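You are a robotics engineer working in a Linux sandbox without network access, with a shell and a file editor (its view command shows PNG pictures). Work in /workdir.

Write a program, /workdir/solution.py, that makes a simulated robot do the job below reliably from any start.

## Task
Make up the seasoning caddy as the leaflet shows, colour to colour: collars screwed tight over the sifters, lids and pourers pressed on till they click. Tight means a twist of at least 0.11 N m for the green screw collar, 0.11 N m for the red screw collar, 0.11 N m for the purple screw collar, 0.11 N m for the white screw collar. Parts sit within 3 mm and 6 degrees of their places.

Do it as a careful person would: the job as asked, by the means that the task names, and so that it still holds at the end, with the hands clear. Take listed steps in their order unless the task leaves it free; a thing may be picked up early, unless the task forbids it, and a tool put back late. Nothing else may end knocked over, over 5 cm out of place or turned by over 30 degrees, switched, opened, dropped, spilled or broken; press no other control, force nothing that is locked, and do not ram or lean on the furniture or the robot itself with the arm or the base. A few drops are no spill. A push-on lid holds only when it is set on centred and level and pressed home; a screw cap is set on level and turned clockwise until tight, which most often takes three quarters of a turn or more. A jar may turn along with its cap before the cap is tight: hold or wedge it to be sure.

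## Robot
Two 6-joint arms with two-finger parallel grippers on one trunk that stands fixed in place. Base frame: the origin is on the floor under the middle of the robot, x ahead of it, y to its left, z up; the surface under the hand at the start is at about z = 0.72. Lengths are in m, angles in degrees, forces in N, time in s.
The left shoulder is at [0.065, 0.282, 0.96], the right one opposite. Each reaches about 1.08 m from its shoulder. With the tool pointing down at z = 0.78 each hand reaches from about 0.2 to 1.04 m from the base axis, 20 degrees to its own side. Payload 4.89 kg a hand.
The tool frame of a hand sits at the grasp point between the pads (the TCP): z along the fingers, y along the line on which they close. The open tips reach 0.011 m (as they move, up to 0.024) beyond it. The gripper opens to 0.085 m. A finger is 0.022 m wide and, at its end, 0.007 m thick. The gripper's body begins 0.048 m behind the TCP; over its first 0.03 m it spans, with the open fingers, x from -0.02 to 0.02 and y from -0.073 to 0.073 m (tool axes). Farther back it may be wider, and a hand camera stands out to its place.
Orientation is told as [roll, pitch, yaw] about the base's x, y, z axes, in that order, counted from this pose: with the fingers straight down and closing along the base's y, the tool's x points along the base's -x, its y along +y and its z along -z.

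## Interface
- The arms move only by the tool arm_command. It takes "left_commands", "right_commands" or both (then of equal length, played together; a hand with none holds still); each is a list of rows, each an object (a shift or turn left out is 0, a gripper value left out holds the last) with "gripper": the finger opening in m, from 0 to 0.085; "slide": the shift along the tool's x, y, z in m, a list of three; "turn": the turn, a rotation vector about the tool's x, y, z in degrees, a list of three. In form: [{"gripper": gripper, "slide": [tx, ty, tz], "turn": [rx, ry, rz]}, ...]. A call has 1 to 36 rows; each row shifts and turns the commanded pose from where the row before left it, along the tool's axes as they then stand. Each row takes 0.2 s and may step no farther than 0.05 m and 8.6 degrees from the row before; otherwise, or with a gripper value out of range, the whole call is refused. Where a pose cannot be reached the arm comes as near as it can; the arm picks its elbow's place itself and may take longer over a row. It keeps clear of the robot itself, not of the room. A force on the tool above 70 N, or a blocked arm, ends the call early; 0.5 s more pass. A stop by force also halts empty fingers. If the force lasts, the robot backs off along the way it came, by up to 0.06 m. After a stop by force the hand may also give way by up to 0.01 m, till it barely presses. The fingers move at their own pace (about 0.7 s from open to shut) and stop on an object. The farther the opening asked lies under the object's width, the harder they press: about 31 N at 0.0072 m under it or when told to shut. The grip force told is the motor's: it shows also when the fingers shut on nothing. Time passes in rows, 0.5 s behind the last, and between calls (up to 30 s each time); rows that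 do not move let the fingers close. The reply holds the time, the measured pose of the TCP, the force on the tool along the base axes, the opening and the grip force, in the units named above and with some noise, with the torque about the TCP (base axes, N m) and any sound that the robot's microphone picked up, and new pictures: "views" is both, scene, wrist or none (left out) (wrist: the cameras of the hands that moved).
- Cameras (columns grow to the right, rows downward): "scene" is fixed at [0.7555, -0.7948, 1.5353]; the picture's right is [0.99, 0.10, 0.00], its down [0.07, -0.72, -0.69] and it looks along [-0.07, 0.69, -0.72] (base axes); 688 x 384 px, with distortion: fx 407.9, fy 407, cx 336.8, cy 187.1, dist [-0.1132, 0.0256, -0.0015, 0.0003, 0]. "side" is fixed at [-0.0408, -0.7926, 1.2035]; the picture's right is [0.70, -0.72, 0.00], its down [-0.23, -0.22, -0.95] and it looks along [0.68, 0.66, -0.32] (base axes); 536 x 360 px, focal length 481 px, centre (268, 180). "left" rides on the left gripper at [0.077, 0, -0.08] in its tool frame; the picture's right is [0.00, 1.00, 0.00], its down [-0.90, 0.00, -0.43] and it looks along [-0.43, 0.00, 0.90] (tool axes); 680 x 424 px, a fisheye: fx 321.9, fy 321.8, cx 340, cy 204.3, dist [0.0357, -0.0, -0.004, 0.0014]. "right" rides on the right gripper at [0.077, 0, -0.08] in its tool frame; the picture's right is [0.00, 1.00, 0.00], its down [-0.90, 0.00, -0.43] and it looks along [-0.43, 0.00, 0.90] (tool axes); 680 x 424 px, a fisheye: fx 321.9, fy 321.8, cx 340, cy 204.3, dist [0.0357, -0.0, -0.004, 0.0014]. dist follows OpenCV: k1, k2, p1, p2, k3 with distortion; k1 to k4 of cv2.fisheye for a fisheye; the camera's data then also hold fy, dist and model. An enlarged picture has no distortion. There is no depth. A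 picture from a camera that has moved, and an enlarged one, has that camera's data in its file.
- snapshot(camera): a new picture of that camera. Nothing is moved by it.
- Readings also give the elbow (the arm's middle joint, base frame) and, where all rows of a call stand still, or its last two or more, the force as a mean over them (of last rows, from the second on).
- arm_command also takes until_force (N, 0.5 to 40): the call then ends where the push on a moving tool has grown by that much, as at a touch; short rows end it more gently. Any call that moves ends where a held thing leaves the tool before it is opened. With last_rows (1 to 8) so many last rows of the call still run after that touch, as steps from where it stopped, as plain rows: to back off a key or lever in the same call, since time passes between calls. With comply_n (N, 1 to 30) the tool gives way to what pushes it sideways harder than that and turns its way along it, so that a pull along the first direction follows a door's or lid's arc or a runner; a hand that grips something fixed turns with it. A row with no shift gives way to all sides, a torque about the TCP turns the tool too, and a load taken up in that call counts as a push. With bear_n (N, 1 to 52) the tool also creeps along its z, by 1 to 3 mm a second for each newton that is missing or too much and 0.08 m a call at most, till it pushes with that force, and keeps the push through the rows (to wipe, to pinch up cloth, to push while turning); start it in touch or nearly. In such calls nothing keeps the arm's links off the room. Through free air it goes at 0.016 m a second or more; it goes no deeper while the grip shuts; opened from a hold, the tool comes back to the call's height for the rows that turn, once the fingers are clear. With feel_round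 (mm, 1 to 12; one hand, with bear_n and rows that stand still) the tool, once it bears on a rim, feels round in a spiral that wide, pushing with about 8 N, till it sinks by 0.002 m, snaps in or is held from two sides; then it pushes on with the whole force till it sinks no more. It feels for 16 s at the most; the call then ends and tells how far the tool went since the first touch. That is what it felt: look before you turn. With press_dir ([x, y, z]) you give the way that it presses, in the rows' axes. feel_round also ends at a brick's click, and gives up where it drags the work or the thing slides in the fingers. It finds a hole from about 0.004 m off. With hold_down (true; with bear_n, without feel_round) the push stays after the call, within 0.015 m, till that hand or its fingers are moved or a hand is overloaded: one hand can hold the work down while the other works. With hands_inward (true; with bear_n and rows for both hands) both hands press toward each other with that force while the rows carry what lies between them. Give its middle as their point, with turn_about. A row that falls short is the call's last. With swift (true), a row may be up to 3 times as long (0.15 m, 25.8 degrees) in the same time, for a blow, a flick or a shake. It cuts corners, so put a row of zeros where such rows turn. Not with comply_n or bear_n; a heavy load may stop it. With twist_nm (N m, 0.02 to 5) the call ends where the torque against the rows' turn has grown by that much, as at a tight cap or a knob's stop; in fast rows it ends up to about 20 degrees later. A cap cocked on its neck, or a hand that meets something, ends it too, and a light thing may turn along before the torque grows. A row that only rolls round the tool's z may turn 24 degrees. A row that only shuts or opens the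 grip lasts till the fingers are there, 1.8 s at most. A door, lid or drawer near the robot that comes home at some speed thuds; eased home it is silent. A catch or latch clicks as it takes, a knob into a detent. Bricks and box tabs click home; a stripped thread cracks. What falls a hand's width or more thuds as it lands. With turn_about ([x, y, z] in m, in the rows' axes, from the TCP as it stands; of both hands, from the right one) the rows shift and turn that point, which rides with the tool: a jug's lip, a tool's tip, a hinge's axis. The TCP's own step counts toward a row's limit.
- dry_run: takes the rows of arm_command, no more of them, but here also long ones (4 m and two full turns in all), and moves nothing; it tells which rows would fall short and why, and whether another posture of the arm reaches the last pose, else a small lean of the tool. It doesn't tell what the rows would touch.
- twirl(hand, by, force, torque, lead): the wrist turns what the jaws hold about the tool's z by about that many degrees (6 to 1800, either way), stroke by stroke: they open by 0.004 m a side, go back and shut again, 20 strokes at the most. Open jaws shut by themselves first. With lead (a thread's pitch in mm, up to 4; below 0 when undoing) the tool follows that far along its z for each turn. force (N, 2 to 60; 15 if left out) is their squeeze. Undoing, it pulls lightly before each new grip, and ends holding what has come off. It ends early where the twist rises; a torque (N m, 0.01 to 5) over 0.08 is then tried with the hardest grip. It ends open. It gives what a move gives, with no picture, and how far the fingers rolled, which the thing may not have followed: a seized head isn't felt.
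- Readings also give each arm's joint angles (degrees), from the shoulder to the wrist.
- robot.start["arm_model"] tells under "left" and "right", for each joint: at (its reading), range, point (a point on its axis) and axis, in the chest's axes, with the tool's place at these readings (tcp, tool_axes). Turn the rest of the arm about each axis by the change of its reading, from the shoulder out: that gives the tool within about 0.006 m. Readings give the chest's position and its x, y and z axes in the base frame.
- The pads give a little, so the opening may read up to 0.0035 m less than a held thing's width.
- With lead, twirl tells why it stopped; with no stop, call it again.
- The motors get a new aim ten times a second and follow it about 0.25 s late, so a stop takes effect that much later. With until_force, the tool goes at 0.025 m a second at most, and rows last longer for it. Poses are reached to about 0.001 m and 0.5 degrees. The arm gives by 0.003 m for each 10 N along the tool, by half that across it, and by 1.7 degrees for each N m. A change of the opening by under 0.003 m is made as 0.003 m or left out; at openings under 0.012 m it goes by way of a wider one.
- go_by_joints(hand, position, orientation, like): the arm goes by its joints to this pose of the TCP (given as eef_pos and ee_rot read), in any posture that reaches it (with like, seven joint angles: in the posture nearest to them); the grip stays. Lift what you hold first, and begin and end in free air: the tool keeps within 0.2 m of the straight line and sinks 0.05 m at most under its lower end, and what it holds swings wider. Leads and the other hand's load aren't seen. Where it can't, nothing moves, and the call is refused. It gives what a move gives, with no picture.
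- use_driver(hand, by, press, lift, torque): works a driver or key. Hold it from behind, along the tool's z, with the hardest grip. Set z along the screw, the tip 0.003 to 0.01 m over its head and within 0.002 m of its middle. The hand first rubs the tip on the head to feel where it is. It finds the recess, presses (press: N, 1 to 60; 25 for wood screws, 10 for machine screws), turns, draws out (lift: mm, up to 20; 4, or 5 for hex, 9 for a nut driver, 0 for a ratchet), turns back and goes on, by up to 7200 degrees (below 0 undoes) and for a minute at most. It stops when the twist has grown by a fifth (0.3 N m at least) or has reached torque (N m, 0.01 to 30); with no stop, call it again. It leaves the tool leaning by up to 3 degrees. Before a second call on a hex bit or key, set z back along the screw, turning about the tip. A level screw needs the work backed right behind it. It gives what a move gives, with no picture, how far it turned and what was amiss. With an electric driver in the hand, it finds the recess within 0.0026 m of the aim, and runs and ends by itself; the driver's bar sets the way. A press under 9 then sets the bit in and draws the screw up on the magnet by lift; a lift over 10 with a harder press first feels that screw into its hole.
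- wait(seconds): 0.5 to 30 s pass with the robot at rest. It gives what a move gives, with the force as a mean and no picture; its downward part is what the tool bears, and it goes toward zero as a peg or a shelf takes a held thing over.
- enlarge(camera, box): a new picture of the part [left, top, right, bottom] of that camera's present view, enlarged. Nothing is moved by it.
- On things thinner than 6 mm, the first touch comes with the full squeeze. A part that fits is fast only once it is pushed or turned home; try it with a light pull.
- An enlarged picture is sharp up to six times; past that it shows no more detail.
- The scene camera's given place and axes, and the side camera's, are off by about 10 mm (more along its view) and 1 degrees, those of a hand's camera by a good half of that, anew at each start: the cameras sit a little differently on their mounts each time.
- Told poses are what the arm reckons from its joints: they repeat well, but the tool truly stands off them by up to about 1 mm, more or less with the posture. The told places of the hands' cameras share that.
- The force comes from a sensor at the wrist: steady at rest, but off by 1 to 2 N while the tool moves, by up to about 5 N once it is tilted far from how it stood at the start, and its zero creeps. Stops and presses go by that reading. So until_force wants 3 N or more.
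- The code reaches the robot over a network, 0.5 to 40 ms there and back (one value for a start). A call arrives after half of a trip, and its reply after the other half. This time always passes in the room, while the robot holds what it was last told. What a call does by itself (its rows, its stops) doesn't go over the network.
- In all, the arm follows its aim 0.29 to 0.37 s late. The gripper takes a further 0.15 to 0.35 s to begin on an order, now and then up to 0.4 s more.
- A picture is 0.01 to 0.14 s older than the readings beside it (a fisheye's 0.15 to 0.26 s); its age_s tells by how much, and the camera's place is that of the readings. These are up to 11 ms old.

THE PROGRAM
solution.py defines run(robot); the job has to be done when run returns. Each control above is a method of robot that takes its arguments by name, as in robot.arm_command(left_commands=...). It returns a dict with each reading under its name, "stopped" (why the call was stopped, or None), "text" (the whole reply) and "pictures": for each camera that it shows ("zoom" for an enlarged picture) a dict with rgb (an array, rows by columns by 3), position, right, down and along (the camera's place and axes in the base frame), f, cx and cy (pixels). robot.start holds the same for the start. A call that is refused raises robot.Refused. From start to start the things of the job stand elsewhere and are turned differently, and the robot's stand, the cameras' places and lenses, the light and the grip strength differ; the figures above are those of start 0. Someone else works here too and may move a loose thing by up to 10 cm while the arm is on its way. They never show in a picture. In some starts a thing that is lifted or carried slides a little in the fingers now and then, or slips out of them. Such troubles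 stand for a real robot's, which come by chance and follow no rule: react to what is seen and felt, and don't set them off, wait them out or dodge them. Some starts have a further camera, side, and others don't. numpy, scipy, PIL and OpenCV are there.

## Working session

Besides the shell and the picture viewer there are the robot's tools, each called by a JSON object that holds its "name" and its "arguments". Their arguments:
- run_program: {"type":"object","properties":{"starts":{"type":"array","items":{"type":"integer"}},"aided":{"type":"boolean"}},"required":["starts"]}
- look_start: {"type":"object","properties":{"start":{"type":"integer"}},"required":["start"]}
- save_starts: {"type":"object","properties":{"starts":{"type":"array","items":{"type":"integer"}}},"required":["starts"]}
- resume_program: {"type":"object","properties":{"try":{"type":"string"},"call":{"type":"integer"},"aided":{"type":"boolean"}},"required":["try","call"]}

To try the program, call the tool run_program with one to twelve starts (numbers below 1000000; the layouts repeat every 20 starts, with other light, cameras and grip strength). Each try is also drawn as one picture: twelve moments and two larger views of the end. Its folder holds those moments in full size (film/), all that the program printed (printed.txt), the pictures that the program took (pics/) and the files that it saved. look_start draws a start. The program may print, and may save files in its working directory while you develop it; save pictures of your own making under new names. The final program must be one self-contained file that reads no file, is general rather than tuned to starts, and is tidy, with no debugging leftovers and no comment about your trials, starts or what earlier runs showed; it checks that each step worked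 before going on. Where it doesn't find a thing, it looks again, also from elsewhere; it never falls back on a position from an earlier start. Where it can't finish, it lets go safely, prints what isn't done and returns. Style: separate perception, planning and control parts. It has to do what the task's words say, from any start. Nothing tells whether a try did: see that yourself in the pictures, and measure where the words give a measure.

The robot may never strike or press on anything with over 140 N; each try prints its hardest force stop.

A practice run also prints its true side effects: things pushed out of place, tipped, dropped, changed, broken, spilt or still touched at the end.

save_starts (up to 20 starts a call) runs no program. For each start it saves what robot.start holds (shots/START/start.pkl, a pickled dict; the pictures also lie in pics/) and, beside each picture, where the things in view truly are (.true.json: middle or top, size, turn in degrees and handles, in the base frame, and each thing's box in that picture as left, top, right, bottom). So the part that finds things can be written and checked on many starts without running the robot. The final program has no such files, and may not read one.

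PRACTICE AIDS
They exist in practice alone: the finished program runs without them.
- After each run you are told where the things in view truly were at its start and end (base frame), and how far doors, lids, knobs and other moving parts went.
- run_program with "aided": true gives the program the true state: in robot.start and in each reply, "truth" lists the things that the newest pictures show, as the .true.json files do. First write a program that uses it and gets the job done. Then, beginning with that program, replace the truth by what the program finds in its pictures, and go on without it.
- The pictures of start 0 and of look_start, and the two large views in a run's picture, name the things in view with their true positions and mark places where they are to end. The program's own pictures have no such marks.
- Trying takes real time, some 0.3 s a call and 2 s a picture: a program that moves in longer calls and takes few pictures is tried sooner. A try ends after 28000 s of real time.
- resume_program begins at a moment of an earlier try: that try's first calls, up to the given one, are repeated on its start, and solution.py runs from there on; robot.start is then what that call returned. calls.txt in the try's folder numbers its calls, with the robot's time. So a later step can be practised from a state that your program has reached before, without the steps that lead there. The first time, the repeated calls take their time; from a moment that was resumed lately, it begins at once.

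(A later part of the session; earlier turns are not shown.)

```bash
cd /workdir; cat src/00_head.py src/10_things.py src/20_views.py
```

```text
"""Makes up the seasoning caddy in the leaflet's order.

Jars go into their pockets, then come sifters, screw collars and lids, then the cruets and their pourers.
The file has five parts: what the things look like, perception, planning, control, and the job itself.
Lengths are in metres and angles in radians unless a name or a robot call says otherwise.
"""
import copy
import itertools
from dataclasses import dataclass, field

import cv2
import numpy as np
from scipy.optimize import least_squares, linear_sum_assignment
from scipy.spatial.transform import Rotation

# ======================================================================================================================
# The things
# ======================================================================================================================

TABLE = 0.72
UP = np.array([0.0, 0.0, 1.0])
WORK_AREA = (0.18, -0.70, 1.02, 0.42)  # least x, least y, greatest x, greatest y

CADDY_HALF = (0.131, 0.089)
CADDY_HEIGHT = 0.038
POCKET_PITCH = (0.082, 0.041)
POCKET_HALF = 0.0253
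POCKET_FLOOR = 0.010
TAG_ROW = 0.0785
TAG_HALF = (0.028, 0.007)
POCKETS = {"purple": (-1, 1), "brown": (0, 1), "white": (1, 1), "green": (-1, -1), "yellow": (0, -1), "red": (1, -1)}

LEAFLET_HALF_WIDTH = 0.21
LEAFLET_HEIGHT = 0.27
LEAFLET_LEAN = np.radians(30)
LEAFLET_DEPTH = 0.19  # from its lower edge to the wall that it stands against

SHAKER_COLOURS = ("white", "purple", "red", "green")
CRUET_COLOURS = ("brown", "yellow")
PAINT = {"white": (225, 225, 222), "purple": (105, 58, 150), "red": (200, 48, 42), "green": (52, 130, 66),
         "yellow": (226, 192, 45), "brown": (135, 84, 50), "oak": (180, 125, 75), "grey": (130, 130, 130)}


@dataclass(frozen=True)
class Shape:
    """A kind of part as it stands upright, measured from the middle of its foot.

    A contour is (square or not, height, half width, side); side 1 shows only toward the camera, 0 shows all round.
    The hull is made of rings given in the same way, without the side.
    """
    height: float
    radius: float
    contours: tuple
    hull: tuple
    colours: tuple
    square: bool = False


POURER_CAP = 0.0202
SHAPES = {
    "jar": Shape(0.086, 0.024,
                 ((False, 0.086, 0.0159, 0), (False, 0.086, 0.0189, 0), (True, 0.0618, 0.0217, 0),
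                  (True, 0.0561, 0.024, 1), (True, 0.034, 0.024, 1), (True, 0.0015, 0.024, 1)),
                 ((True, 0, 0.024), (True, 0.033, 0.024), (True, 0.066, 0.024), (False, 0.086, 0.0195)),
                 SHAKER_COLOURS, True),
    "cruet": Shape(0.126, 0.024,
                   ((False, 0.126, 0.0075, 0), (False, 0.1256, 0.0103, 0), (True, 0.0794, 0.0217, 0),
                    (True, 0.0594, 0.024, 1), (True, 0.0373, 0.024, 1), (True, 0.0012, 0.024, 1)),
                   ((True, 0, 0.024), (True, 0.045, 0.024), (True, 0.089, 0.024), (False, 0.126, 0.011)),
                   CRUET_COLOURS, True),
    "sifter": Shape(0.011, 0.019, ((False, 0.0105, 0.01865, 0),),
                    ((False, 0, 0.0148), (False, 0.008, 0.0194), (False, 0.011, 0.0194)), ("grey",)),
    "collar": Shape(0.022, 0.0235,
                    ((False, 0.022, 0.0145, 0), (False, 0.022, 0.01735, 0), (False, 0.0159, 0.02295, 0),
                     (False, 0.0, 0.0232, 1)),
                    ((False, 0, 0.024), (False, 0.016, 0.024), (False, 0.022, 0.0185)), SHAKER_COLOURS),
    "lid": Shape(0.011, 0.0215, ((False, 0.0109, 0.02055, 0), (False, -0.0004, 0.0214, 1)),
                 ((False, 0, 0.022), (False, 0.011, 0.022)), SHAKER_COLOURS),
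    "pourer": Shape(0.0485, 0.014, ((False, POURER_CAP, 0.0118, 0), (False, 0.0177, 0.014, 0), (False, 0.0, 0.014, 1)),
                    ((False, 0, 0.0145), (False, POURER_CAP, 0.0145), (False, 0.0485, 0.003)), CRUET_COLOURS),
}


def unit(v):
    return v / np.linalg.norm(v, axis=-1, keepdims=True)


def turn(axis, angle):
    """The rotation matrix about an axis, given by its letter or as a unit vector."""
    axis = np.eye(3)["xyz".index(axis)] if isinstance(axis, str) else axis
    return Rotation.from_rotvec(axis * angle).as_matrix()


def wrap(angle, period=2 * np.pi):
    return (angle + period / 2) % period - period / 2


@dataclass
class Pose:
    p: np.ndarray
    R: np.ndarray = field(default_factory=lambda: np.eye(3))

    @staticmethod
    def flat(x, y, z=TABLE, yaw=0.0):
        return Pose(np.array([x, y, z], float), turn("z", yaw))

    @property
    def yaw(self):
        return np.arctan2(-self.R[0, 1], self.R[1, 1])

    def __matmul__(self, other):
        return Pose(self.p + self.R @ other.p, self.R @ other.R)

    def inverse(self):
        return Pose(-self.R.T @ self.p, self.R.T)

    def to_world(self, points):
        return np.asarray(points) @ self.R.T + self.p

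    def to_local(self, points):
        return (np.asarray(points) - self.p) @ self.R

    def shifted(self, shift):
        return Pose(self.p + shift, self.R)

    def nudged(self, step):
        """Shifted by step[:3] and turned by step[3:], both along its own axes."""
        return self @ Pose(np.asarray(step[:3], float), Rotation.from_rotvec(step[3:6]).as_matrix())


@dataclass(eq=False)
class Thing:
    kind: str
    colour: str
    pose: Pose
    score: float = 0.0

    @property
    def shape(self):
        return SHAPES[self.kind]

    @property
    def lying(self):
        return self.pose.R[2, 2] < 0.5

    @property
    def middle(self):
        return self.pose.to_world(UP * (POURER_CAP if self.kind == "pourer" else self.shape.height) / 2)

    def outline(self):
        """Points all round the part, in rings from its foot to its top."""
        angles = np.radians(np.arange(22.5 / 2, 360, 22.5))
        circle = np.stack([np.cos(angles), np.sin(angles), 0 * angles], 1)
        square = np.array([(x, y, 0) for x in (-1, -0.5, 0, 0.5, 1) for y in (-1, -0.5, 0, 0.5, 1) if 1 in (abs(x), abs(y))])
        return self.pose.to_world(np.concatenate([(square if is_square else circle) * half + UP * height
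                                                  for is_square, height, half in self.shape.hull]))

    def at(self, pose):
        return Thing(self.kind, self.colour, pose, self.score)

    def __str__(self):
        return self.kind if self.kind == "sifter" else f"{self.colour} {self.kind}"


def lying_pose(x, y, heading):
    """The pose of a pourer on its side with its cap's middle at x, y and its spout toward the heading."""
    R = turn("z", heading) @ turn("y", np.pi / 2)
    return Pose(np.array([x, y, TABLE + SHAPES["pourer"].radius]) - R[:, 2] * POURER_CAP / 2, R)


def pocket_pose(caddy, colour):
    column, row = POCKETS[colour]
    return caddy @ Pose(np.array([column * POCKET_PITCH[0], row * POCKET_PITCH[1], POCKET_FLOOR]))


CAMERA_IN_TOOL = Pose(np.array([0.077, 0.0, -0.08]), turn("y", np.radians(-25.5)) @ turn("z", np.pi / 2))


def hand_boxes(opening):
    """The hand as boxes (low corner, high corner) in the tool frame; the first four are the fingers."""
    half = opening / 2
    tip = fingertip(opening)
    right = [((-0.011, half, tip - 0.032), (0.011, half + 0.009, tip)),
             ((-0.014, half - 0.004, tip - 0.052), (0.014, half + 0.024, tip - 0.032)),
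             ((-0.020, 0.0, -0.095), (0.020, max(half + 0.032, 0.066), tip - 0.048))]
    boxes = []
    for low, high in right:
        boxes += [(low, high), ((low[0], -high[1], low[2]), (high[0], -low[1], high[2]))]
    boxes += [((-0.056, -0.040, -0.21), (0.040, 0.040, -0.075)), ((0.040, -0.016, -0.125), (0.102, 0.016, -0.075))]
    return np.array(boxes)


def fingertip(opening):
    """How far the fingertips reach beyond the TCP: their linkage carries them forward as they close."""
    return np.sqrt(0.0575 ** 2 - (opening / 2 - 0.0057) ** 2) - 0.033


# ======================================================================================================================
# Perception: pictures and edge fitting
# ======================================================================================================================

class View:
    """An enlarged picture of a hand's camera, with the camera's pose and a mask of what the fingers hide."""

    def __init__(self, picture, hand, tool, opening):
        self.hand, self.tool, self.opening = hand, tool, opening
        self.rgb = picture["rgb"]
        self.focus, self.centre = picture["f"], np.array([picture["cx"], picture["cy"]])
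        self.camera = self.told = tool @ CAMERA_IN_TOOL
        self.smooth = cv2.GaussianBlur(self.rgb.astype(np.float32), (0, 0), 1.2)
        self.clear = self.finger_mask(0.010)

    def mounted(self, error):
        """This view with its camera moved on its mount by a shift and a turn along the tool's axes."""
        view = copy.copy(self)
        R = self.tool.R
        view.camera = Pose(self.told.p + R @ error[:3], Rotation.from_rotvec(R @ error[3:]).as_matrix() @ self.told.R)
        return view

    def calibrated(self, error):
        view = self.mounted(error)
        view.clear = view.finger_mask(0.0008)
        return view

    def finger_mask(self, margin):
        mask = np.ones(self.rgb.shape[:2], np.uint8)
        for low, high in hand_boxes(self.opening)[:4]:
            self.blank(mask, self.tool.to_world(list(itertools.product(*zip(low - margin, high + margin)))))
        mask[:3] = mask[-3:] = mask[:, :3] = mask[:, -3:] = 0
        return mask

    def blank(self, mask, points):
        cv2.fillConvexPoly(mask, cv2.convexHull(self.project(points).clip(-2e4, 2e4).astype(np.int32)), 0)

    def without(self, things):
        """This view with whatever these things hide masked out."""
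        view = copy.copy(self)
        view.clear = self.clear.copy()
        for thing in things:
            self.blank(view.clear, thing.outline())
        return view

    def project(self, points):
        local = self.camera.to_local(points)
        return self.focus * local[..., :2] / np.maximum(local[..., 2:], 1e-3) + self.centre

    def rays(self, pixels):
        slope = (np.asarray(pixels) - self.centre) / self.focus
        return unit(np.concatenate([slope, np.ones_like(slope[..., :1])], -1) @ self.camera.R.T)

    def colours(self, pixels):
        return cv2.remap(self.smooth, pixels.astype(np.float32), None, cv2.INTER_LINEAR, None, cv2.BORDER_REPLICATE)

    def sees(self, pixels):
        return cv2.remap(self.clear, pixels.astype(np.float32), None, cv2.INTER_NEAREST) > 0

    def pixels_per_metre(self, point):
        return self.focus / self.camera.to_local(point)[2]


@dataclass
class Edges:
    """Points on the edges of a model, their directions, and how much each one counts."""
    points: np.ndarray
    tangents: np.ndarray
    weights: np.ndarray

    @staticmethod
    def joined(parts):
        return Edges(*(np.concatenate([getattr(part, name) for part in parts])
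                       for name in ("points", "tangents", "weights")))

    def placed(self, pose):
        return Edges(pose.to_world(self.points), self.tangents @ pose.R.T, self.weights)


def line_edges(start, end, count):
    start, end = np.asarray(start, float), np.asarray(end, float)
    return Edges(np.linspace(start, end, count), np.tile(unit(end - start), (count, 1)), np.ones(count))


def rectangle_edges(middle, half_x, half_y, corner, count):
    sides = []
    for sign in (-1, 1):
        sides.append(line_edges((corner - half_x, sign * half_y, 0), (half_x - corner, sign * half_y, 0), count))
        sides.append(line_edges((sign * half_x, corner - half_y, 0), (sign * half_x, half_y - corner, 0), count))
    return Edges.joined(sides).placed(Pose(np.asarray(middle, float)))


def contour_edges(square, height, half):
    if square:
        return rectangle_edges(UP * height, half, half, 0.006, 14)
    angles = np.linspace(0, 2 * np.pi, 56, endpoint=False)
    outward = np.stack([np.cos(angles), np.sin(angles), 0 * angles], 1)
    return Edges(outward * half + UP * height, np.cross(UP, outward), np.ones(len(angles)))


def flank_edges(eye, low, high, low_radius, high_radius):
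    """The two outlines of a cone about the z axis, as seen from the eye."""
    lines = []
    for sign in (-1, 1):
        spread = np.arccos(min(1.0, low_radius / np.hypot(eye[0], eye[1])))
        angle = np.arctan2(eye[1], eye[0]) + sign * spread
        outward = np.array([np.cos(angle), np.sin(angle), 0])
        lines.append(line_edges(outward * low_radius + UP * low, outward * high_radius + UP * high, 14))
    return Edges.joined(lines)


def part_edges(kind, pose, view, above=-1.0):
    """The edges of a part that a view can show; contours lower than `above` are taken as hidden."""
    eye = pose.to_local(view.camera.p)
    parts = []
    for square, height, half, side in SHAPES[kind].contours:
        if height < above:
            continue
        edges = contour_edges(square, height, half)
        outward = np.cross(edges.tangents, UP)
        outward *= np.sign((outward * edges.points).sum(1))[:, None]
        facing = (unit(eye - edges.points) * outward).sum(1)
        if side < 0:
            edges.weights = 1.0 * (facing < 0)
        else:
            edges.weights = 1.0 * ((facing > 0.08) | (eye[2] < height if side else eye[2] > height))
        parts.append(edges)
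    if kind == "pourer":
        parts += [flank_edges(eye, 0.002, 0.016, 0.014, 0.014), flank_edges(eye, 0.028, 0.047, 0.0037, 0.0022)]
    return Edges.joined(parts).placed(pose)


def caddy_edges():
    tags = [rectangle_edges((column * POCKET_PITCH[0], row * TAG_ROW, CADDY_HEIGHT + 0.0004), *TAG_HALF, 0.002, 9)
            for column, row in POCKETS.values()]
    return Edges.joined(tags + [rectangle_edges(UP * CADDY_HEIGHT, *CADDY_HALF, 0.004, 24)])


def nearest_edges(view, edges, reach):
    """Searches across each projected model edge. Returns the picture's edge points, their normals and weights."""
    pixels = view.project(edges.points)
    along = unit(view.project(edges.points + 1e-4 * edges.tangents) - pixels + 1e-9)
    across = along[:, ::-1] * (1, -1)
    offsets = np.arange(-round(reach) - 2, round(reach) + 3.0)
    line = pixels[:, None] + offsets[:, None] * across[:, None]
    profile = sum(view.colours(line + step * along[:, None]) for step in (-2.5, 0, 2.5)) / 3
    slope = np.linalg.norm(profile[:, 2:] - profile[:, :-2], axis=2)
    before, here, after, offsets = slope[:, :-2], slope[:, 1:-1], slope[:, 2:], offsets[2:-2]
    peaks = here * (here >= before) * (here >= after)
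    best = np.argmax(np.sqrt(peaks) * np.exp(-(offsets / reach) ** 2), axis=1)
    a, b, c, peak = (values[np.arange(len(best)), best] for values in (before, here, after, peaks))
    shift = offsets[best] + np.clip(0.5 * (a - c) / np.minimum(a - 2 * b + c, -1e-6), -0.5, 0.5)
    found = pixels + shift[:, None] * across
    counts = edges.weights * (view.sees(pixels[None]) & view.sees(found[None]))[0]
    return found, across, counts * peak ** 2 / (peak ** 2 + 16), counts


def align(scene, spreads, reaches):
    """Finds the parameters, near zero by their spreads, at which the model's edges lie on the pictures' edges.

    scene(parameters) gives pairs of a view and the edges in it. The reaches, in metres, narrow the search step by
    step. Also returns the share of the model's visible edges that the pictures bear out.
    """
    spreads = np.asarray(spreads, float)
    free = np.flatnonzero(spreads)
    x = np.zeros(len(spreads))
    for reach in reaches:
        pairs = scene(x)
        scales = [view.pixels_per_metre(edges.points.mean(0)) for view, edges in pairs]
        spans = [float(np.clip(reach * scale, 2, 60)) for scale in scales]
        found, across, weights, counts = map(np.concatenate, zip(*(
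            nearest_edges(view, edges, span) for (view, edges), span in zip(pairs, spans))))
        spans = np.repeat(spans, [len(edges.points) for _, edges in pairs])

        def gaps(parameters):
            pixels = np.concatenate([view.project(edges.points) for view, edges in scene(parameters)])
            return ((pixels - found) * across).sum(1) / (0.3 * spans)

        gap = gaps(x)
        slopes = np.stack([(gaps(x + 0.01 * step) - gap) / 0.01 for step in np.diag(spreads)[free]], 1)
        step = np.zeros(len(free))
        for _ in range(6):
            trust = weights / (1 + (gap + slopes @ step) ** 2)
            step = -np.linalg.solve(slopes.T @ (trust[:, None] * slopes) + np.eye(len(free)),
                                    slopes.T @ (trust * gap) + x[free] / spreads[free])
        x[free] += step * spreads[free]
    borne_out = weights * (abs(gap + slopes @ step) < 1.5)
    return x, borne_out.sum() / max(counts.sum(), 30)
```

```bash
cd /workdir; cat src/30_caddy.py src/40_detect.py
```

```text
# ======================================================================================================================
# Perception: the table as seen from above
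# ======================================================================================================================

class Plan:
    """A grid over a part of the table on which pictures are laid out; columns run along x and rows along y."""

    def __init__(self, area, step):
        self.origin, self.step = np.array(area[:2], float), step
        xs, ys = (np.arange(area[i], area[i + 2], step, dtype=np.float32) for i in (0, 1))
        self.x, self.y = np.meshgrid(xs, ys)

    def layers(self, views, height):
        """For each view: the window of the grid that it covers, its picture there at this height, and where it holds."""
        for view in views:
            side = len(view.rgb)
            rays = view.rays(np.array([[0, 0], [side, 0], [0, side], [side, side]]))
            drop = view.camera.p[2] - TABLE - height
            corners = view.camera.p[:2] + rays[:, :2] * (drop / np.maximum(-rays[:, 2:], 0.2))
            low = np.maximum((corners.min(0) - self.origin) / self.step, 0).astype(int)
            high = np.minimum((corners.max(0) - self.origin) / self.step, self.x.shape[::-1]).astype(int)
            if (high - low).min() < 8:
                continue
            window = np.s_[low[1]:high[1], low[0]:high[0]]
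            x, y = self.x[window], self.y[window]
            pixels = view.project(np.dstack([x, y, np.full_like(x, TABLE + height)]))
            steep = np.hypot(x - view.camera.p[0], y - view.camera.p[1]) < 1.15 * drop
            yield window, view.colours(pixels), view.sees(pixels) & steep

    def mean(self, views, height, measure):
        """The mean over the views of measure(picture), and the number of views behind each cell."""
        total, count = None, np.zeros(self.x.shape, np.float32)
        for window, picture, valid in self.layers(views, height):
            values = measure(picture)
            if total is None:
                total = np.zeros(self.x.shape + values.shape[2:], np.float32)
            total[window] += values * valid[..., None]
            count[window] += valid
        return total / np.maximum(count, 1)[..., None], count

    def place(self, row, column):
        return float(self.x[row, column]), float(self.y[row, column])


def around(point, reach):
    return point[0] - reach, point[1] - reach, point[0] + reach, point[1] + reach


def tint(rgb):
    """Redness, yellowness and lightness on a log scale, so that the first two hardly change with the light."""
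    red, green, blue = np.moveaxis(np.log(np.asarray(rgb, np.float32) + 12), -1, 0)
    return np.stack([red - green, (red + green) / 2 - blue, (red + green + blue) / 3], -1)


def table_tint(view):
    """The tint of the greyest half of a picture, which carries the camera's colour cast."""
    tints = tint(view.smooth[::8, ::8]).reshape(-1, 3)
    chroma = np.hypot(tints[:, 0], tints[:, 1])
    return np.median(tints[chroma <= np.median(chroma)], axis=0)


def caddy_template(yaw, step):
    """The caddy's tints from above with a rim of table round it, and the mask of that patch."""
    grid = np.arange(-round(0.17 / step), round(0.17 / step) + 1) * step
    x, y, _ = np.moveaxis(np.dstack([*np.meshgrid(grid, grid), np.zeros((len(grid),) * 2)]) @ turn("z", yaw), -1, 0)
    picture = np.full(x.shape + (3,), PAINT["grey"], np.float32)
    picture[(abs(x) < CADDY_HALF[0]) & (abs(y) < CADDY_HALF[1])] = PAINT["oak"]
    for colour, (column, row) in POCKETS.items():
        aside = abs(x - column * POCKET_PITCH[0])
        picture[(aside < POCKET_HALF) & (abs(y - row * POCKET_PITCH[1]) < POCKET_HALF)] = 0.5 * np.array(PAINT[colour])
        picture[(aside < TAG_HALF[0]) & (abs(y - row * TAG_ROW) < TAG_HALF[1])] = PAINT[colour]
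    mask = (abs(x) < CADDY_HALF[0] + 0.012) & (abs(y) < CADDY_HALF[1] + 0.012)
    tints = tint(picture)
    tints = (tints - tints[mask].mean(0)) * mask[..., None] * (1, 1, 0.5)
    return (tints / np.linalg.norm(tints)).astype(np.float32), mask.astype(np.float32)


def match_caddy(views, area, yaws, step):
    """The caddy's rough pose by its colours, and the correlation of the match."""
    plan = Plan(area, step)
    tints, count = plan.mean(views, CADDY_HEIGHT, tint)
    tints = (tints - np.median(tints[count > 0], axis=0)) * (count > 0)[..., None] * np.float32((1, 1, 0.5))
    best = (-1.0, None)
    for yaw in yaws:
        template, mask = caddy_template(yaw, step)
        product = sum(cv2.filter2D(tints[..., c], -1, template[..., c], borderType=0) for c in range(3))
        sums = cv2.filter2D(tints, -1, mask, borderType=0)
        power = cv2.filter2D((tints ** 2).sum(2), -1, mask, borderType=0) - (sums ** 2).sum(2) / mask.sum()
        score = product / np.sqrt(np.maximum(power, 0.02 * mask.sum()))
        cell = np.unravel_index(score.argmax(), score.shape)
        if score[cell] > best[0]:
            best = (float(score[cell]), Pose.flat(*plan.place(*cell), yaw=yaw))
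    return best[1], best[0]


def search_caddy(views):
    rough, _ = match_caddy(views, WORK_AREA, np.radians(np.arange(0, 360, 6)), 0.004)
    return match_caddy(views, around(rough.p, 0.19), rough.yaw + np.radians(np.arange(-5, 6)), 0.002)


def fit_caddy(views, guess):
    """The caddy's exact pose from the edges of its top and its name tags."""
    edges = caddy_edges()
    step, quality = align(lambda x: [(view, edges.placed(guess.nudged(x))) for view in views],
                          (0.005, 0.005, 0, 0, 0, 0.03), (0.004, 0.003, 0.002, 0.001, 0.001))
    return guess.nudged(step), quality


def calibrate(full_views, other_views, caddy):
    """Finds how a hand's camera sits on its mount from views of the caddy; the full views show all of it.

    Returns the mount's error, the caddy's pose and the quality of the fit.
    """
    spreads = np.array([0.02, 0.02, 0, 0, 0, 0.05, 0.005, 0.005, 0.005, 0.01, 0.01, 0.01])
    edges = caddy_edges()

    def scene(x, views):
        placed = edges.placed(caddy.nudged(x[:6]))
        return [(view.mounted(x[6:]), placed) for view in views]

    seen = []
    for view in full_views:
        rough, _ = match_caddy([view], around(caddy.p, 0.19), caddy.yaw + np.radians(np.arange(-3, 4)), 0.002)
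        seen.append(view.project(edges.placed(fit_caddy([view], rough)[0]).points[::16]))

    def misfit(scaled):
        pairs = scene(scaled * spreads, full_views)
        gaps = [view.project(placed.points[::16]) - pixels for (view, placed), pixels in zip(pairs, seen)]
        return np.concatenate([np.ravel(gaps) / 4, scaled])

    x = least_squares(misfit, np.zeros(len(spreads)), loss="soft_l1").x * spreads
    for views in (full_views, full_views + other_views):
        step, quality = align(lambda step: scene(x + step, views), spreads, (0.004, 0.003, 0.002, 0.0015, 0.0015))
        x = x + step
    return x[6:], caddy.nudged(x[:6]), quality


# ======================================================================================================================
# Perception: finding the parts
# ======================================================================================================================

def edge_field(picture):
    """Sharp edges as (cos, sin) of twice their normal's angle and a strength, all between -1 and 1."""
    logs = np.log(picture + 20)
    along_x, along_y = (cv2.Sobel(logs, -1, *order, scale=1 / 8) for order in ((1, 0), (0, 1)))
    xx, yy, xy = ((a * b) @ np.ones(3, np.float32) for a, b in ((along_x,) * 2, (along_y,) * 2, (along_x, along_y)))
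    power = xx + yy
    floor = 0.0012 + 0.7 * cv2.GaussianBlur(power, (0, 0), 3)
    return np.dstack([xx - yy, 2 * xy, power]) / (power + floor)[..., None]


def outline_match(edge_map, edges, step):
    """How well the edges, taken as flat, lie on the edge field when they are put at each cell."""
    size = int(np.abs(edges.points[:, :2]).max() / step) + 3
    angles = 2 * np.arctan2(edges.tangents[:, 0], -edges.tangents[:, 1])
    columns, rows = np.round(edges.points[:, :2] / step + size).astype(int).T
    score = 0
    for channel, values in enumerate((np.cos(angles), np.sin(angles))):
        kernel = np.zeros((2 * size + 1,) * 2, np.float32)
        np.add.at(kernel, (rows, columns), values / len(values))
        score = score + cv2.filter2D(edge_map[..., channel], -1, kernel, borderType=0)
    return score


def peaks(score, least, spacing):
    tops = (score >= least) & (score == cv2.dilate(score, np.ones((spacing, spacing))))
    return sorted(zip(*np.nonzero(tops)), key=lambda cell: -score[cell])


def propose(views, area, kinds):
    """Rough poses at which the outlines of these kinds of part show at their heights."""
    plan = Plan(area, 0.001)
    fields = {}

    def match(height, edges):
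        if height not in fields:
            fields[height] = plan.mean(views, height, edge_field)[0]
        return outline_match(fields[height], edges, plan.step)

    def best_turn(height, edges, angles):
        scores = np.stack([match(height, edges.placed(Pose.flat(0, 0, 0, angle))) for angle in angles])
        return scores.max(0), angles[scores.argmax(0)]

    proposals = []
    for kind in kinds:
        shape = SHAPES[kind]
        tops = [contour[:3] for contour in shape.contours if not contour[3]]
        score = np.mean([match(contour[1], contour_edges(*contour)) for contour in tops if not contour[0]], axis=0)
        yaws = np.zeros_like(score)
        if shape.square:
            fill, yaws = best_turn(tops[-1][1], contour_edges(*tops[-1]), np.radians(np.arange(0, 90, 6)))
            score = 0.6 * fill + 0.4 * score
        proposals += [Thing(kind, "", Pose.flat(*plan.place(*cell), yaw=yaws[cell]), score[cell])
                      for cell in peaks(score, 0.2, 21)[:30]]
    if "pourer" in kinds:
        radius = SHAPES["pourer"].radius
        outline = [rectangle_edges((0, 0, 0), POURER_CAP / 2, radius, 0.002, 12)]
        outline += [line_edges((0.017, side * 0.0037, 0), (0.037, side * 0.0022, 0), 10) for side in (-1, 1)]
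        score, headings = best_turn(radius, Edges.joined(outline), np.radians(np.arange(0, 360, 10)))
        yellowness = cv2.blur(plan.mean(views, radius, tint)[0][..., 1], (13, 13))
        score = score * (yellowness > np.median(yellowness) + 0.3)
        proposals += [Thing("pourer", "", lying_pose(*plan.place(*cell), headings[cell]), score[cell])
                      for cell in peaks(score, 0.17, 21)[:20]]
    return proposals


def best_views(views, point, count):
    """The views that show a point most nearly from above, with room round it."""
    ring = point + 0.025 * np.array([[0, 0, 0], [1, 0, 0], [-1, 0, 0], [0, 1, 0], [0, -1, 0]])
    showing = [view for view in views if view.sees(view.project(ring)[None]).all()]
    return sorted(showing, key=lambda view: np.linalg.norm(view.camera.p - point))[:count]


def fit_on_table(thing, views, reaches=(0.003, 0.002, 0.0015, 0.001)):
    """The thing slid and turned on its support until its edges fit the views, with the fit's quality as its score."""
    middle = thing.middle

    def pose(x):
        R = turn("z", x[2])
        return Pose(middle + (x[0], x[1], 0) + R @ (thing.pose.p - middle), R @ thing.pose.R)

    spreads = (0.005, 0.005, 0.1 * (thing.shape.square or thing.lying))
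    x, quality = align(lambda x: [(view, part_edges(thing.kind, pose(x), view)) for view in views], spreads, reaches)
    return Thing(thing.kind, thing.colour, pose(x), quality)


def fit_top(thing, view):
    """A seated part slid sideways until the edges of its top fit the view."""
    def edges(x):
        return part_edges(thing.kind, thing.pose.shifted((x[0], x[1], 0)), view, above=thing.shape.height - 0.007)

    x, quality = align(lambda x: [(view, edges(x))], (0.002, 0.002), (0.002, 0.0015, 0.001, 0.0007, 0.0005, 0.0005))
    return Thing(thing.kind, thing.colour, thing.pose.shifted((x[0], x[1], 0)), quality)


def paint_points(thing, view):
    """Points on a part, in the world, where the view shows its colour."""
    eye = thing.pose.to_local(view.camera.p)
    if thing.shape.square:
        bands = [contour_edges(True, height, 0.0242) for height in np.linspace(0.038, 0.051, 5)]
    elif thing.kind == "pourer":
        bands = [contour_edges(False, height, 0.014) for height in np.linspace(0.003, 0.015, 5)]
    else:
        rings = {"collar": ((0.022, 0.016), (0.016, 0.021)), "sifter": ((0.011, 0.0155), (0.011, 0.0165)),
                 "lid": ((0.011, 0.004), (0.011, 0.0115), (0.011, 0.017))}[thing.kind]
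        return thing.pose.to_world(np.concatenate([contour_edges(False, *ring).points for ring in rings]))
    band = Edges.joined(bands)
    outward = np.cross(band.tangents, UP)
    outward *= np.sign((outward * band.points).sum(1))[:, None]
    return thing.pose.to_world(band.points[(unit(eye - band.points) * outward).sum(1) > 0.15])


def paint_of(thing, views):
    """A part's tint against the table's, and how much its lightness varies from point to point."""
    samples, spreads = [], []
    for view in views:
        pixels = view.project(paint_points(thing, view))[None]
        if pixels.size and view.sees(pixels).sum() > 20:
            tints = tint(view.colours(pixels)[view.sees(pixels)]) - table_tint(view)
            samples.append(tints)
            spreads.append(np.diff(np.percentile(tints[:, 2], (10, 90)))[0])
    if not samples:
        return np.full(3, np.nan), np.nan
    return np.median(np.concatenate(samples), axis=0), np.median(spreads)


def ring_lightness(thing, view, radius):
    """The lightness round a circle in the plane of a part's top."""
    points = thing.pose.to_world(contour_edges(False, thing.shape.height, radius).points)
    return tint(view.colours(view.project(points)[None]))[0, :, 2]


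def sieve_signature(thing, views):
    """How strongly the lightness goes up and down twelve times round the sifter's outer ring of holes."""
    return np.max([abs(np.fft.rfft(ring_lightness(thing, view, 0.0115))[12]) / 28 for view in views])


def colour_name(paint, choices):
    """Which of the colours a tint is, or None."""
    chroma, hue = np.hypot(paint[0], paint[1]), np.arctan2(paint[1], paint[0])
    if "white" in choices and chroma < 0.17:
        return "white" if paint[2] > -0.1 else None
    gaps = {name: abs(wrap(hue - np.arctan2(*tint(PAINT[name])[1::-1]))) for name in choices if name != "white"}
    name = min(gaps, key=gaps.get)
    return name if chroma > 0.12 and gaps[name] < np.radians(28) else None


def identify(thing, views):
    """Names the colour of a fitted part; None where the pictures do not show such a part after all."""
    paint, spread = paint_of(thing, views)
    if np.isnan(spread):
        return None
    if thing.kind in ("sifter", "lid", "collar"):
        if (sieve_signature(thing, views) > 0.09 and np.hypot(*paint[:2]) < 0.17) != (thing.kind == "sifter"):
            return None
    if thing.kind == "sifter":
        return "grey"
    if thing.kind == "lid" and spread > 0.22:
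        return None
    if thing.kind == "collar":
        middle = np.array([tint(view.colours(view.project(thing.pose.to_world([[UP * 0.022]]))))[0, 0] - table_tint(view)
                           for view in views])
        if np.median(np.linalg.norm(middle - paint, axis=1)) < 0.3:
            return None
    if thing.kind == "pourer" and np.hypot(*paint[:2]) < 0.35:
        return None
    return colour_name(paint, thing.shape.colours)


def detect(views, area, kinds, ruled_out):
    """The parts of these kinds on the table within the area, surest first. ruled_out(point) bars a place."""
    found = []
    for guess in propose(views, area, kinds):
        showing = best_views(views, guess.middle, 5)
        if not showing or ruled_out(guess.middle):
            continue
        thing = fit_on_table(guess, showing)
        thing.colour = identify(thing, showing) if thing.score > 0.35 else None
        thing.score += guess.score
        if thing.colour and thing.score > 0.7:
            found.append(thing)
    kept = []
    for thing in sorted(found, key=lambda thing: -thing.score):
        if all(np.hypot(*(thing.middle - other.middle)[:2]) > 0.9 * (thing.shape.radius + other.shape.radius)
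               for other in kept):
            kept.append(thing)
    return kept


def find_leaflet(views, caddy):
    """The middle of the leaflet's lower edge, with x toward its back: a long step up to white, with print behind."""
    def step_up(picture):
        light = tint(picture)[..., 2:]
        return np.clip(np.roll(light, -2, 1) - np.roll(light, 3, 1), 0, 0.4)

    plan = Plan(WORK_AREA, 0.002)
    printed = cv2.blur(plan.mean(views, 0.03, edge_field)[0][..., 2], (25, 1))
    evidence = plan.mean(views, 0.004, step_up)[0][..., 0] * np.minimum(np.roll(printed, -22, 1), 0.2)
    evidence *= plan.x > caddy.p[0] + CADDY_HALF[1]
    best = (0.0, None)
    along = np.arange(-135, 136)
    for yaw in np.radians(np.arange(-20, 20.1, 0.5)):
        kernel = np.zeros((len(along),) * 2, np.float32)
        rows, columns = (np.round(along * factor).astype(int) + 135 for factor in (np.cos(yaw), -np.sin(yaw)))
        kernel[rows, columns] = np.where(abs(along) * plan.step < LEAFLET_HALF_WIDTH, 1, -1)
        score = cv2.filter2D(evidence, -1, kernel, borderType=0)
        cell = np.unravel_index(score.argmax(), score.shape)
        if score[cell] > best[0]:
            best = (score[cell], Pose.flat(*plan.place(*cell), yaw=yaw))
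    return best[1]


def bare_table(views, area):
    """A plan of the area, and for each cell how far it is from anything that is not seen as smooth table."""
    plan = Plan(area, 0.002)
    edges, count = plan.mean(views, 0.005, edge_field)
    busy = (cv2.blur(edges[..., 2], (3, 3)) > 0.22) | (count == 0)
    busy[[0, -1]] = busy[:, [0, -1]] = True
    return plan, cv2.distanceTransform((~busy).astype(np.uint8), cv2.DIST_L2, 5) * plan.step


def fit_in_hand(thing, grip, view):
    """How a held part sits in the tool frame, sought near how it sat before, and the quality of the fit."""
    pivot = Pose(grip.to_world(UP * np.clip(grip.to_local(np.zeros(3))[2], 0, thing.shape.height)))
    about_pivot = pivot.inverse() @ grip

    def fit(start, reaches):
        def held(x):
            return pivot.nudged(start + x) @ about_pivot

        x, quality = align(lambda x: [(view, part_edges(thing.kind, view.tool @ held(x), view))],
                           (0.003, 0.001, 0.003, 0.01, 0.05, 0.01 * thing.shape.square), reaches)
        return held(x), quality

    best = fit(np.zeros(6), (0.002, 0.0015, 0.001, 0.0007, 0.0005))
    if best[1] < 0.6:
        for along, down, tilt in itertools.product((0, -0.004, 0.004), (0, 0.004, 0.009, -0.004), (0, -0.15, 0.15)):
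            other = fit(np.array([along, 0, down, 0, tilt, 0]), (0.003, 0.002, 0.0015, 0.001, 0.0007, 0.0005))
            best = other if other[1] > best[1] + 0.04 else best
    return best
```

```bash
cd /workdir; cat src/50_plan.py src/60_arm.py
```

```text
# ======================================================================================================================
# Planning: reach, clearance, grasps and paths
# ======================================================================================================================

POINTING_DOWN = np.diag([-1.0, 1.0, -1.0])
CARRY_HEIGHT = TABLE + 0.145  # above the tallest loose part, wherever that may have been put
FINGER_GAP = 0.004  # between an open finger and the part
TIP_HEIGHTS = {"jar": 0.040, "cruet": 0.062, "sifter": 0.0065, "collar": 0.003, "lid": 0.0028, "pourer": 0.004}


def hand_pose(position, yaw, pitch=0.0):
    """The tool pointing down, leant by pitch about its closing axis, then turned by yaw."""
    return Pose(np.asarray(position, float), turn("z", yaw) @ turn("y", pitch) @ POINTING_DOWN)


class Kinematics:
    """One arm's joint chain, built from the robot's own model."""

    def __init__(self, model, chest):
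        used = [i for i, axis in enumerate(model["axis"]) if np.linalg.norm(axis) > 0.5]
        self.used = used
        self.axes = unit(np.array(model["axis"])[used] @ chest.R.T)
        self.points = chest.to_world(np.array(model["point"])[used])
        self.home = np.radians(model["at"])[used]
        self.limits = np.radians(model["range"])[used].T
        self.tool = chest @ Pose(np.array(model["tcp"]), Rotation.from_matrix(np.array(model["tool_axes"]).T).as_matrix())
        self.base = self.points[0]
        self.home_bearing = self.bearing(self.tool.p)

    def bearing(self, point):
        return np.arctan2(point[1] - self.base[1], point[0] - self.base[0])

    def forward(self, joints):
        """The tool's pose, and a point on each joint's axis with that axis."""
        turns = Rotation.from_rotvec(self.axes * (joints - self.home)[:, None]).as_matrix()
        frame, points, axes = Pose(np.zeros(3)), [], []
        for R, point, axis in zip(turns, self.points, self.axes):
            points.append(frame.to_world(point))
            axes.append(frame.R @ axis)
            frame = frame @ Pose(point - R @ point, R)
        return frame @ self.tool, np.array(points), np.array(axes)

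    def solve(self, pose):
        """Joint angles well inside their ranges that put the tool at the pose, in the arm's usual posture, or None."""
        joints = self.home.copy()
        swing = self.bearing(pose.p) - self.home_bearing
        joints[0] += swing * self.axes[0, 2]
        joints[-1] += wrap(pose.yaw - self.tool.yaw - swing) * np.sign(self.axes[-1, 2])
        for _ in range(25):
            tool, points, axes = self.forward(joints)
            error = np.concatenate([pose.p - tool.p, 0.3 * Rotation.from_matrix(pose.R @ tool.R.T).as_rotvec()])
            if np.linalg.norm(error) < 3e-4:
                joints[-1] = wrap(joints[-1])
                low, high = self.limits + np.radians([[10, 8, 18, 10, 10, 8], [-10, -8, -8, -10, -10, -8]])
                inside = (joints > low).all() and (joints < high).all()
                return joints if inside and np.sin(joints[4]) * np.sin(self.home[4]) > 0.4 else None
            slopes = np.vstack([np.cross(axes, tool.p - points).T, 0.3 * axes.T])
            step = slopes.T @ np.linalg.solve(slopes @ slopes.T + 1e-4 * np.eye(6), error)
            joints += step * min(1.0, 0.4 / abs(step).max())
        return None

    def wrist_yaw(self, pose):
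        """The tool's yaw, counted so that going from one such yaw to another keeps the last joint in its range."""
        reach = np.linalg.norm((pose.p - self.base)[:2])
        offset = self.axes[1] @ (self.tool.p - self.base)
        middle = self.bearing(pose.p) - np.arcsin(np.clip(offset / reach, -1, 1))
        return middle + wrap(pose.yaw - middle)

    def link_points(self, joints):
        """Points along the middle of the forearm and the wrist."""
        points = self.forward(joints)[1]
        return np.concatenate([np.linspace(points[i], points[i + 1], 6) for i in (2, 3, 4)])


def hand_points(opening):
    """Points all over the hand's surface, in the tool frame."""
    clouds = []
    for index, (low, high) in enumerate(hand_boxes(opening)):
        spacing = 0.006 if index < 4 else 0.014
        counts = np.ceil((high - low) / spacing).astype(int) + 1
        cells = np.array(list(itertools.product(*map(range, counts))))
        clouds.append(low + (high - low) * cells[((cells == 0) | (cells == counts - 1)).any(1)] / (counts - 1))
    return np.concatenate(clouds)


class Scene:
    """What is known to be where: the caddy with the parts seated in it, the loose parts and the leaflet."""

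    def __init__(self, caddy, leaflet):
        self.caddy, self.leaflet = caddy, leaflet
        self.loose = []
        self.seated = {}  # (kind, colour of the pocket) -> pose in the caddy's frame
        self.bare = None

    def seated_thing(self, kind, colour):
        return Thing(kind, colour if kind != "sifter" else "grey", self.caddy @ self.seated[kind, colour])

    def ruled_out(self, point):
        """Whether no loose part can lie there."""
        depth, aside, _ = self.leaflet.to_local(point)
        return (depth > LEAFLET_DEPTH or (depth > 0 and abs(aside) < LEAFLET_HALF_WIDTH)
                or (abs(self.caddy.to_local(point)[:2]) < np.add(CADDY_HALF, 0.005)).all())

    def prisms(self, things):
        """Upright obstacles as (pose, half sizes of the core, radius round the core, top)."""
        prisms = [(self.caddy, CADDY_HALF, 0.0, TABLE + CADDY_HEIGHT)]
        for thing in things:
            shape, pose = thing.shape, thing.pose
            top = pose.p[2] + shape.height
            if thing.lying:
                flat = Pose.flat(*thing.middle[:2], yaw=np.arctan2(pose.R[1, 2], pose.R[0, 2]))
                prisms += [(flat, (POURER_CAP / 2, shape.radius), 0.0, TABLE + 2 * shape.radius),
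                           (flat.nudged((0.024, 0, 0, 0, 0, 0)), (0.012, 0), 0.004, TABLE + 0.018)]
            elif shape.square:
                prisms += [(pose, (0.02, 0.02), 0.004, top - 0.014), (pose, (0, 0), shape.contours[1][2] + 0.002, top)]
            elif thing.kind == "pourer":
                prisms += [(pose, (0, 0), shape.radius, pose.p[2] + POURER_CAP), (pose, (0, 0), 0.004, top)]
            else:
                prisms.append((pose, (0, 0), shape.radius, top))
        return prisms

    def clearance(self, points, ignored=()):
        """The least distance from the points to anything but the table, the ignored parts and the ignored pockets."""
        things = [thing for thing in self.loose if thing not in ignored]
        things += [self.seated_thing(*key) for key in self.seated if key[1] not in ignored]
        depth, aside, height = self.leaflet.to_local(points).T
        face = height * np.sin(LEAFLET_LEAN) - depth * np.cos(LEAFLET_LEAN)
        card = np.max([face, -depth, abs(aside) - LEAFLET_HALF_WIDTH, height - LEAFLET_HEIGHT], axis=0)
        least = min(card.min() - 0.003, LEAFLET_DEPTH - depth.max())
        low, high = points.min(0), points.max(0)
        for pose, half, radius, top in self.prisms(things):
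            away = np.maximum(low - pose.p, pose.p - high)[:2].max() - np.hypot(*half) - radius
            if max(away, low[2] - top) < least:
                beyond = abs(pose.to_local(points)[:, :2]) - half
                sideways = np.linalg.norm(np.maximum(beyond, 0), axis=1) + np.minimum(beyond.max(1), 0) - radius
                least = min(least, np.maximum(sideways, points[:, 2] - top).min())
        return least

    def room_for(self, chain, poses, body, ignored=()):
        """The least clearance of the body's points and the arm's links over the tool poses; -1 if out of reach."""
        least = 1.0
        for pose in poses:
            joints = chain.solve(pose)
            if joints is None:
                return -1.0
            links = self.clearance(chain.link_points(joints), ignored) - 0.06
            least = min(least, links, self.clearance(pose.to_world(body), ignored))
        return least


def roomiest(scene, chain, poses, body, ignored):
    """These tool poses, each come to from above, as far as there is room: most room and an easy wrist first."""
    ranked = []
    for pose in poses:
        top = max(CARRY_HEIGHT - pose.to_world(body)[:, 2].min(), 0.07)
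        room = scene.room_for(chain, [pose.shifted(UP * rise) for rise in (top, 0.06, 0.025, 0)], body, ignored)
        if room > 0.002:
            ranked.append((min(room, 0.012) - 0.0012 * abs(wrap(pose.yaw - chain.bearing(pose.p))), pose))
    return [pose for _, pose in sorted(ranked, key=lambda entry: -entry[0])]


def grip_width(thing):
    return 2 * thing.shape.radius


def fitting_turns(thing):
    """The turns about its own axis that leave a part as good as before."""
    return np.radians(np.arange(0, 360, 90 if thing.shape.square else 15))


def upright_grasps(thing, lean):
    """Tool poses that take a standing part by its sides, leant by this much about the closing axis."""
    width = grip_width(thing)
    below_tcp = fingertip(width) * np.cos(lean) + 0.007 * abs(np.sin(lean))
    height = TIP_HEIGHTS[thing.kind] + below_tcp + 0.002 * abs(np.sin(lean))
    grasps = []
    for yaw in thing.pose.yaw + fitting_turns(thing):
        tool = hand_pose(thing.pose.p + UP * height, yaw, lean)
        grasps.append(tool.shifted(-(fingertip(width) - 0.006) * tool.R[:, 2] * (1, 1, 0)))
    return grasps


def glide(chain, start, end):
    """A function from 0..1 to the poses between two, with the wrist turning the way that its range allows."""
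    yaws = chain.wrist_yaw(start), chain.wrist_yaw(end)
    leans = [turn("z", -yaw) @ pose.R for yaw, pose in zip(yaws, (start, end))]
    change = Rotation.from_matrix(leans[0].T @ leans[1]).as_rotvec()

    def between(share):
        R = turn("z", yaws[0] + share * (yaws[1] - yaws[0])) @ leans[0] @ Rotation.from_rotvec(share * change).as_matrix()
        return Pose(start.p + share * (end.p - start.p), R)

    return between, np.linalg.norm(end.p - start.p), abs(yaws[1] - yaws[0]) + np.linalg.norm(change)


def sampled(chain, corners, shift, angle):
    """Poses along the path through the corners, no farther apart than the shift and the angle."""
    poses = corners[:1]
    for start, end in zip(corners, corners[1:]):
        between, length, turned = glide(chain, start, end)
        poses += map(between, np.linspace(0, 1, int(max(length / shift, turned / angle)) + 2)[1:])
    return poses


def plan_path(scene, chain, start, end, body):
    """Poses that lead up, across and down to the end pose, no higher than it takes to clear everything; or None."""
    sag = max(pose.p[2] - pose.to_world(body)[:, 2].min() for pose in (start, end))
    best = (-np.inf, None)
    for height in CARRY_HEIGHT + sag + np.arange(0, 0.16, 0.03):
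        first, last = (pose.shifted(UP * max(0, height - pose.p[2])) for pose in (start, end))
        drawn_back = [pose.shifted((min(0, scene.leaflet.p[0] - 0.09 - pose.p[0]), 0, 0)) for pose in (first, last)]
        bow = glide(chain, first, last)[0](0.5)
        bow = bow.shifted((max(0, chain.base[0] + 0.45 - bow.p[0]), 0, 0))
        needed = np.clip(scene.room_for(chain, [first, last], body) - 0.002, 0.004, 0.02)
        for level in ([first, last], [first, bow, last], [first, *drawn_back, last]):
            spare = scene.room_for(chain, sampled(chain, level, 0.025, 0.25), body) - needed
            if spare > best[0]:
                best = (spare, level + [end])
            if spare >= 0:
                return best[1]
    return best[1] if best[0] > -0.003 else None


# ======================================================================================================================
# Control: one arm with its hand and camera
# ======================================================================================================================

ROW_SHIFT, ROW_TURN, ROWS_PER_CALL = 0.047, np.radians(8.2), 36
FULL_OPENING = 0.085


class Setback(Exception):
    """A step did not work out."""


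def rows_through(poses):
    steps = [a.inverse() @ b for a, b in zip(poses, poses[1:])]
    return [{"slide": step.p.tolist(), "turn": Rotation.from_matrix(step.R).as_rotvec(degrees=True).tolist()}
            for step in steps]


def pose_gap(a, b):
    """The distance and the angle between two poses."""
    return np.linalg.norm(a.p - b.p), Rotation.from_matrix(a.R.T @ b.R).magnitude()


class Arm:
    def __init__(self, robot, hand, readings):
        self.robot, self.hand, self.readings = robot, hand, readings
        chest = Pose(np.array(readings["chest position"]), np.array(readings["chest axes"]).T)
        self.chain = Kinematics(readings["arm_model"][hand], chest)
        self.lens = readings["pictures"][hand]
        self.aim = self.pose  # the commanded pose, from which the rows of a call count
        self.mount_error = None
        self.held = None  # the part in the fingers, with its pose in the tool frame

    def reading(self, name):
        return np.array(self.readings[f"{self.hand}_{name}"])

    @property
    def pose(self):
        R = Rotation.from_euler("xyz", self.reading("ee_rot"), degrees=True).as_matrix()
        return Pose(self.reading("eef_pos"), R @ POINTING_DOWN)

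    @property
    def opening(self):
        return float(self.reading("gripper_width"))

    def body(self):
        """Points over the hand and what it holds, in the tool frame."""
        return np.concatenate([hand_points(self.opening)] + ([self.held.outline()] if self.held else []))

    def call(self, name, **arguments):
        reply = getattr(self.robot, name)(**arguments)
        self.readings.update(reply)
        return reply

    def send(self, rows, **options):
        reply = self.call("arm_command", **{self.hand + "_commands": rows}, **options)
        if reply["stopped"] or options:
            self.aim = self.pose
        return reply

    def can_follow(self, corners):
        """Whether the robot finds the path within reach and clear of itself."""
        rows = rows_through(sampled(self.chain, [self.aim] + corners, 0.15, 0.6))
        return "fall short" not in self.robot.dry_run(**{self.hand + "_commands": rows})["text"]

    def move(self, target, pace=1.0):
        """Goes straight to the pose through free air, easing in and out, and checks that it got there."""
        between, length, angle = glide(self.chain, self.aim, target)
        if length < 0.0001 and angle < np.radians(0.1):
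            return
        shares = np.linspace(0, 1, int(1.5 * max(length / ROW_SHIFT, angle / ROW_TURN) / pace) + 2)
        rows = rows_through([between(share ** 2 * (3 - 2 * share)) for share in shares]) + [{}]
        for first in range(0, len(rows), ROWS_PER_CALL):
            stopped = self.send(rows[first:first + ROWS_PER_CALL])["stopped"]
            if stopped:
                raise Setback(f"the {self.hand} arm was stopped: {stopped}")
        distance, angle = pose_gap(self.pose, target)
        self.aim = target.shifted(0.3 * (self.pose.p - target.p))
        if distance > 0.002 or angle > np.radians(0.4):
            self.aim = self.pose
        if distance > 0.006 or angle > np.radians(3):
            raise Setback(f"the {self.hand} arm fell short by {distance * 1000:.0f} mm")

    def rise(self, height):
        """Goes straight up, unless the tool is that high already."""
        if height > self.pose.p[2] + 0.001:
            self.move(self.aim.shifted(UP * (height - self.aim.p[2])), pace=0.6)

    def feel_toward(self, target, force, row=0.004):
        """Goes slowly to the pose, but ends at a touch. Returns whether something was touched."""
        between, length, _ = glide(self.chain, self.aim, target)
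        poses = [between(share) for share in np.linspace(0, 1, min(int(length / row), ROWS_PER_CALL - 2) + 2)]
        return bool(self.send(rows_through(poses) + [{}], until_force=force)["stopped"])

    def set_opening(self, opening):
        self.send([{"gripper": float(np.clip(opening, 0, FULL_OPENING))}, {}])

    def picture(self, box):
        view = View(self.robot.enlarge(camera=self.hand, box=box)["pictures"]["zoom"], self.hand, self.pose, self.opening)
        return view if self.mount_error is None else view.calibrated(self.mount_error)

    def look(self, points):
        """An enlarged picture that takes in the points, as far as the camera can see them."""
        local = (self.pose @ CAMERA_IN_TOOL).to_local(points).reshape(-1, 1, 3)
        local[..., 2] = np.maximum(local[..., 2], 0.01)
        lens = self.lens
        matrix = np.array([[lens["f"], 0, lens["cx"]], [0, lens["fy"], lens["cy"]], [0, 0, 1]])
        pixels = cv2.fisheye.projectPoints(local, np.zeros(3), np.zeros(3), matrix, lens["dist"])[0][:, 0]
        size = np.array(lens["rgb"].shape[1::-1])
        low, high = pixels.min(0).clip(0, size), pixels.max(0).clip(0, size)
        half = np.clip((high - low).max() / 2 + 22, 60, size.min() / 2)
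        middle = np.clip((low + high) / 2, half, size - half)
        return self.picture([int(value) for value in (*(middle - half), *(middle + half))])

    def look_below(self):
        """A wide picture of the table straight under the camera."""
        height, width = self.lens["rgb"].shape[:2]
        return self.picture([int(0.23 * width), 0, int(0.77 * width), int(0.54 * height)])
```

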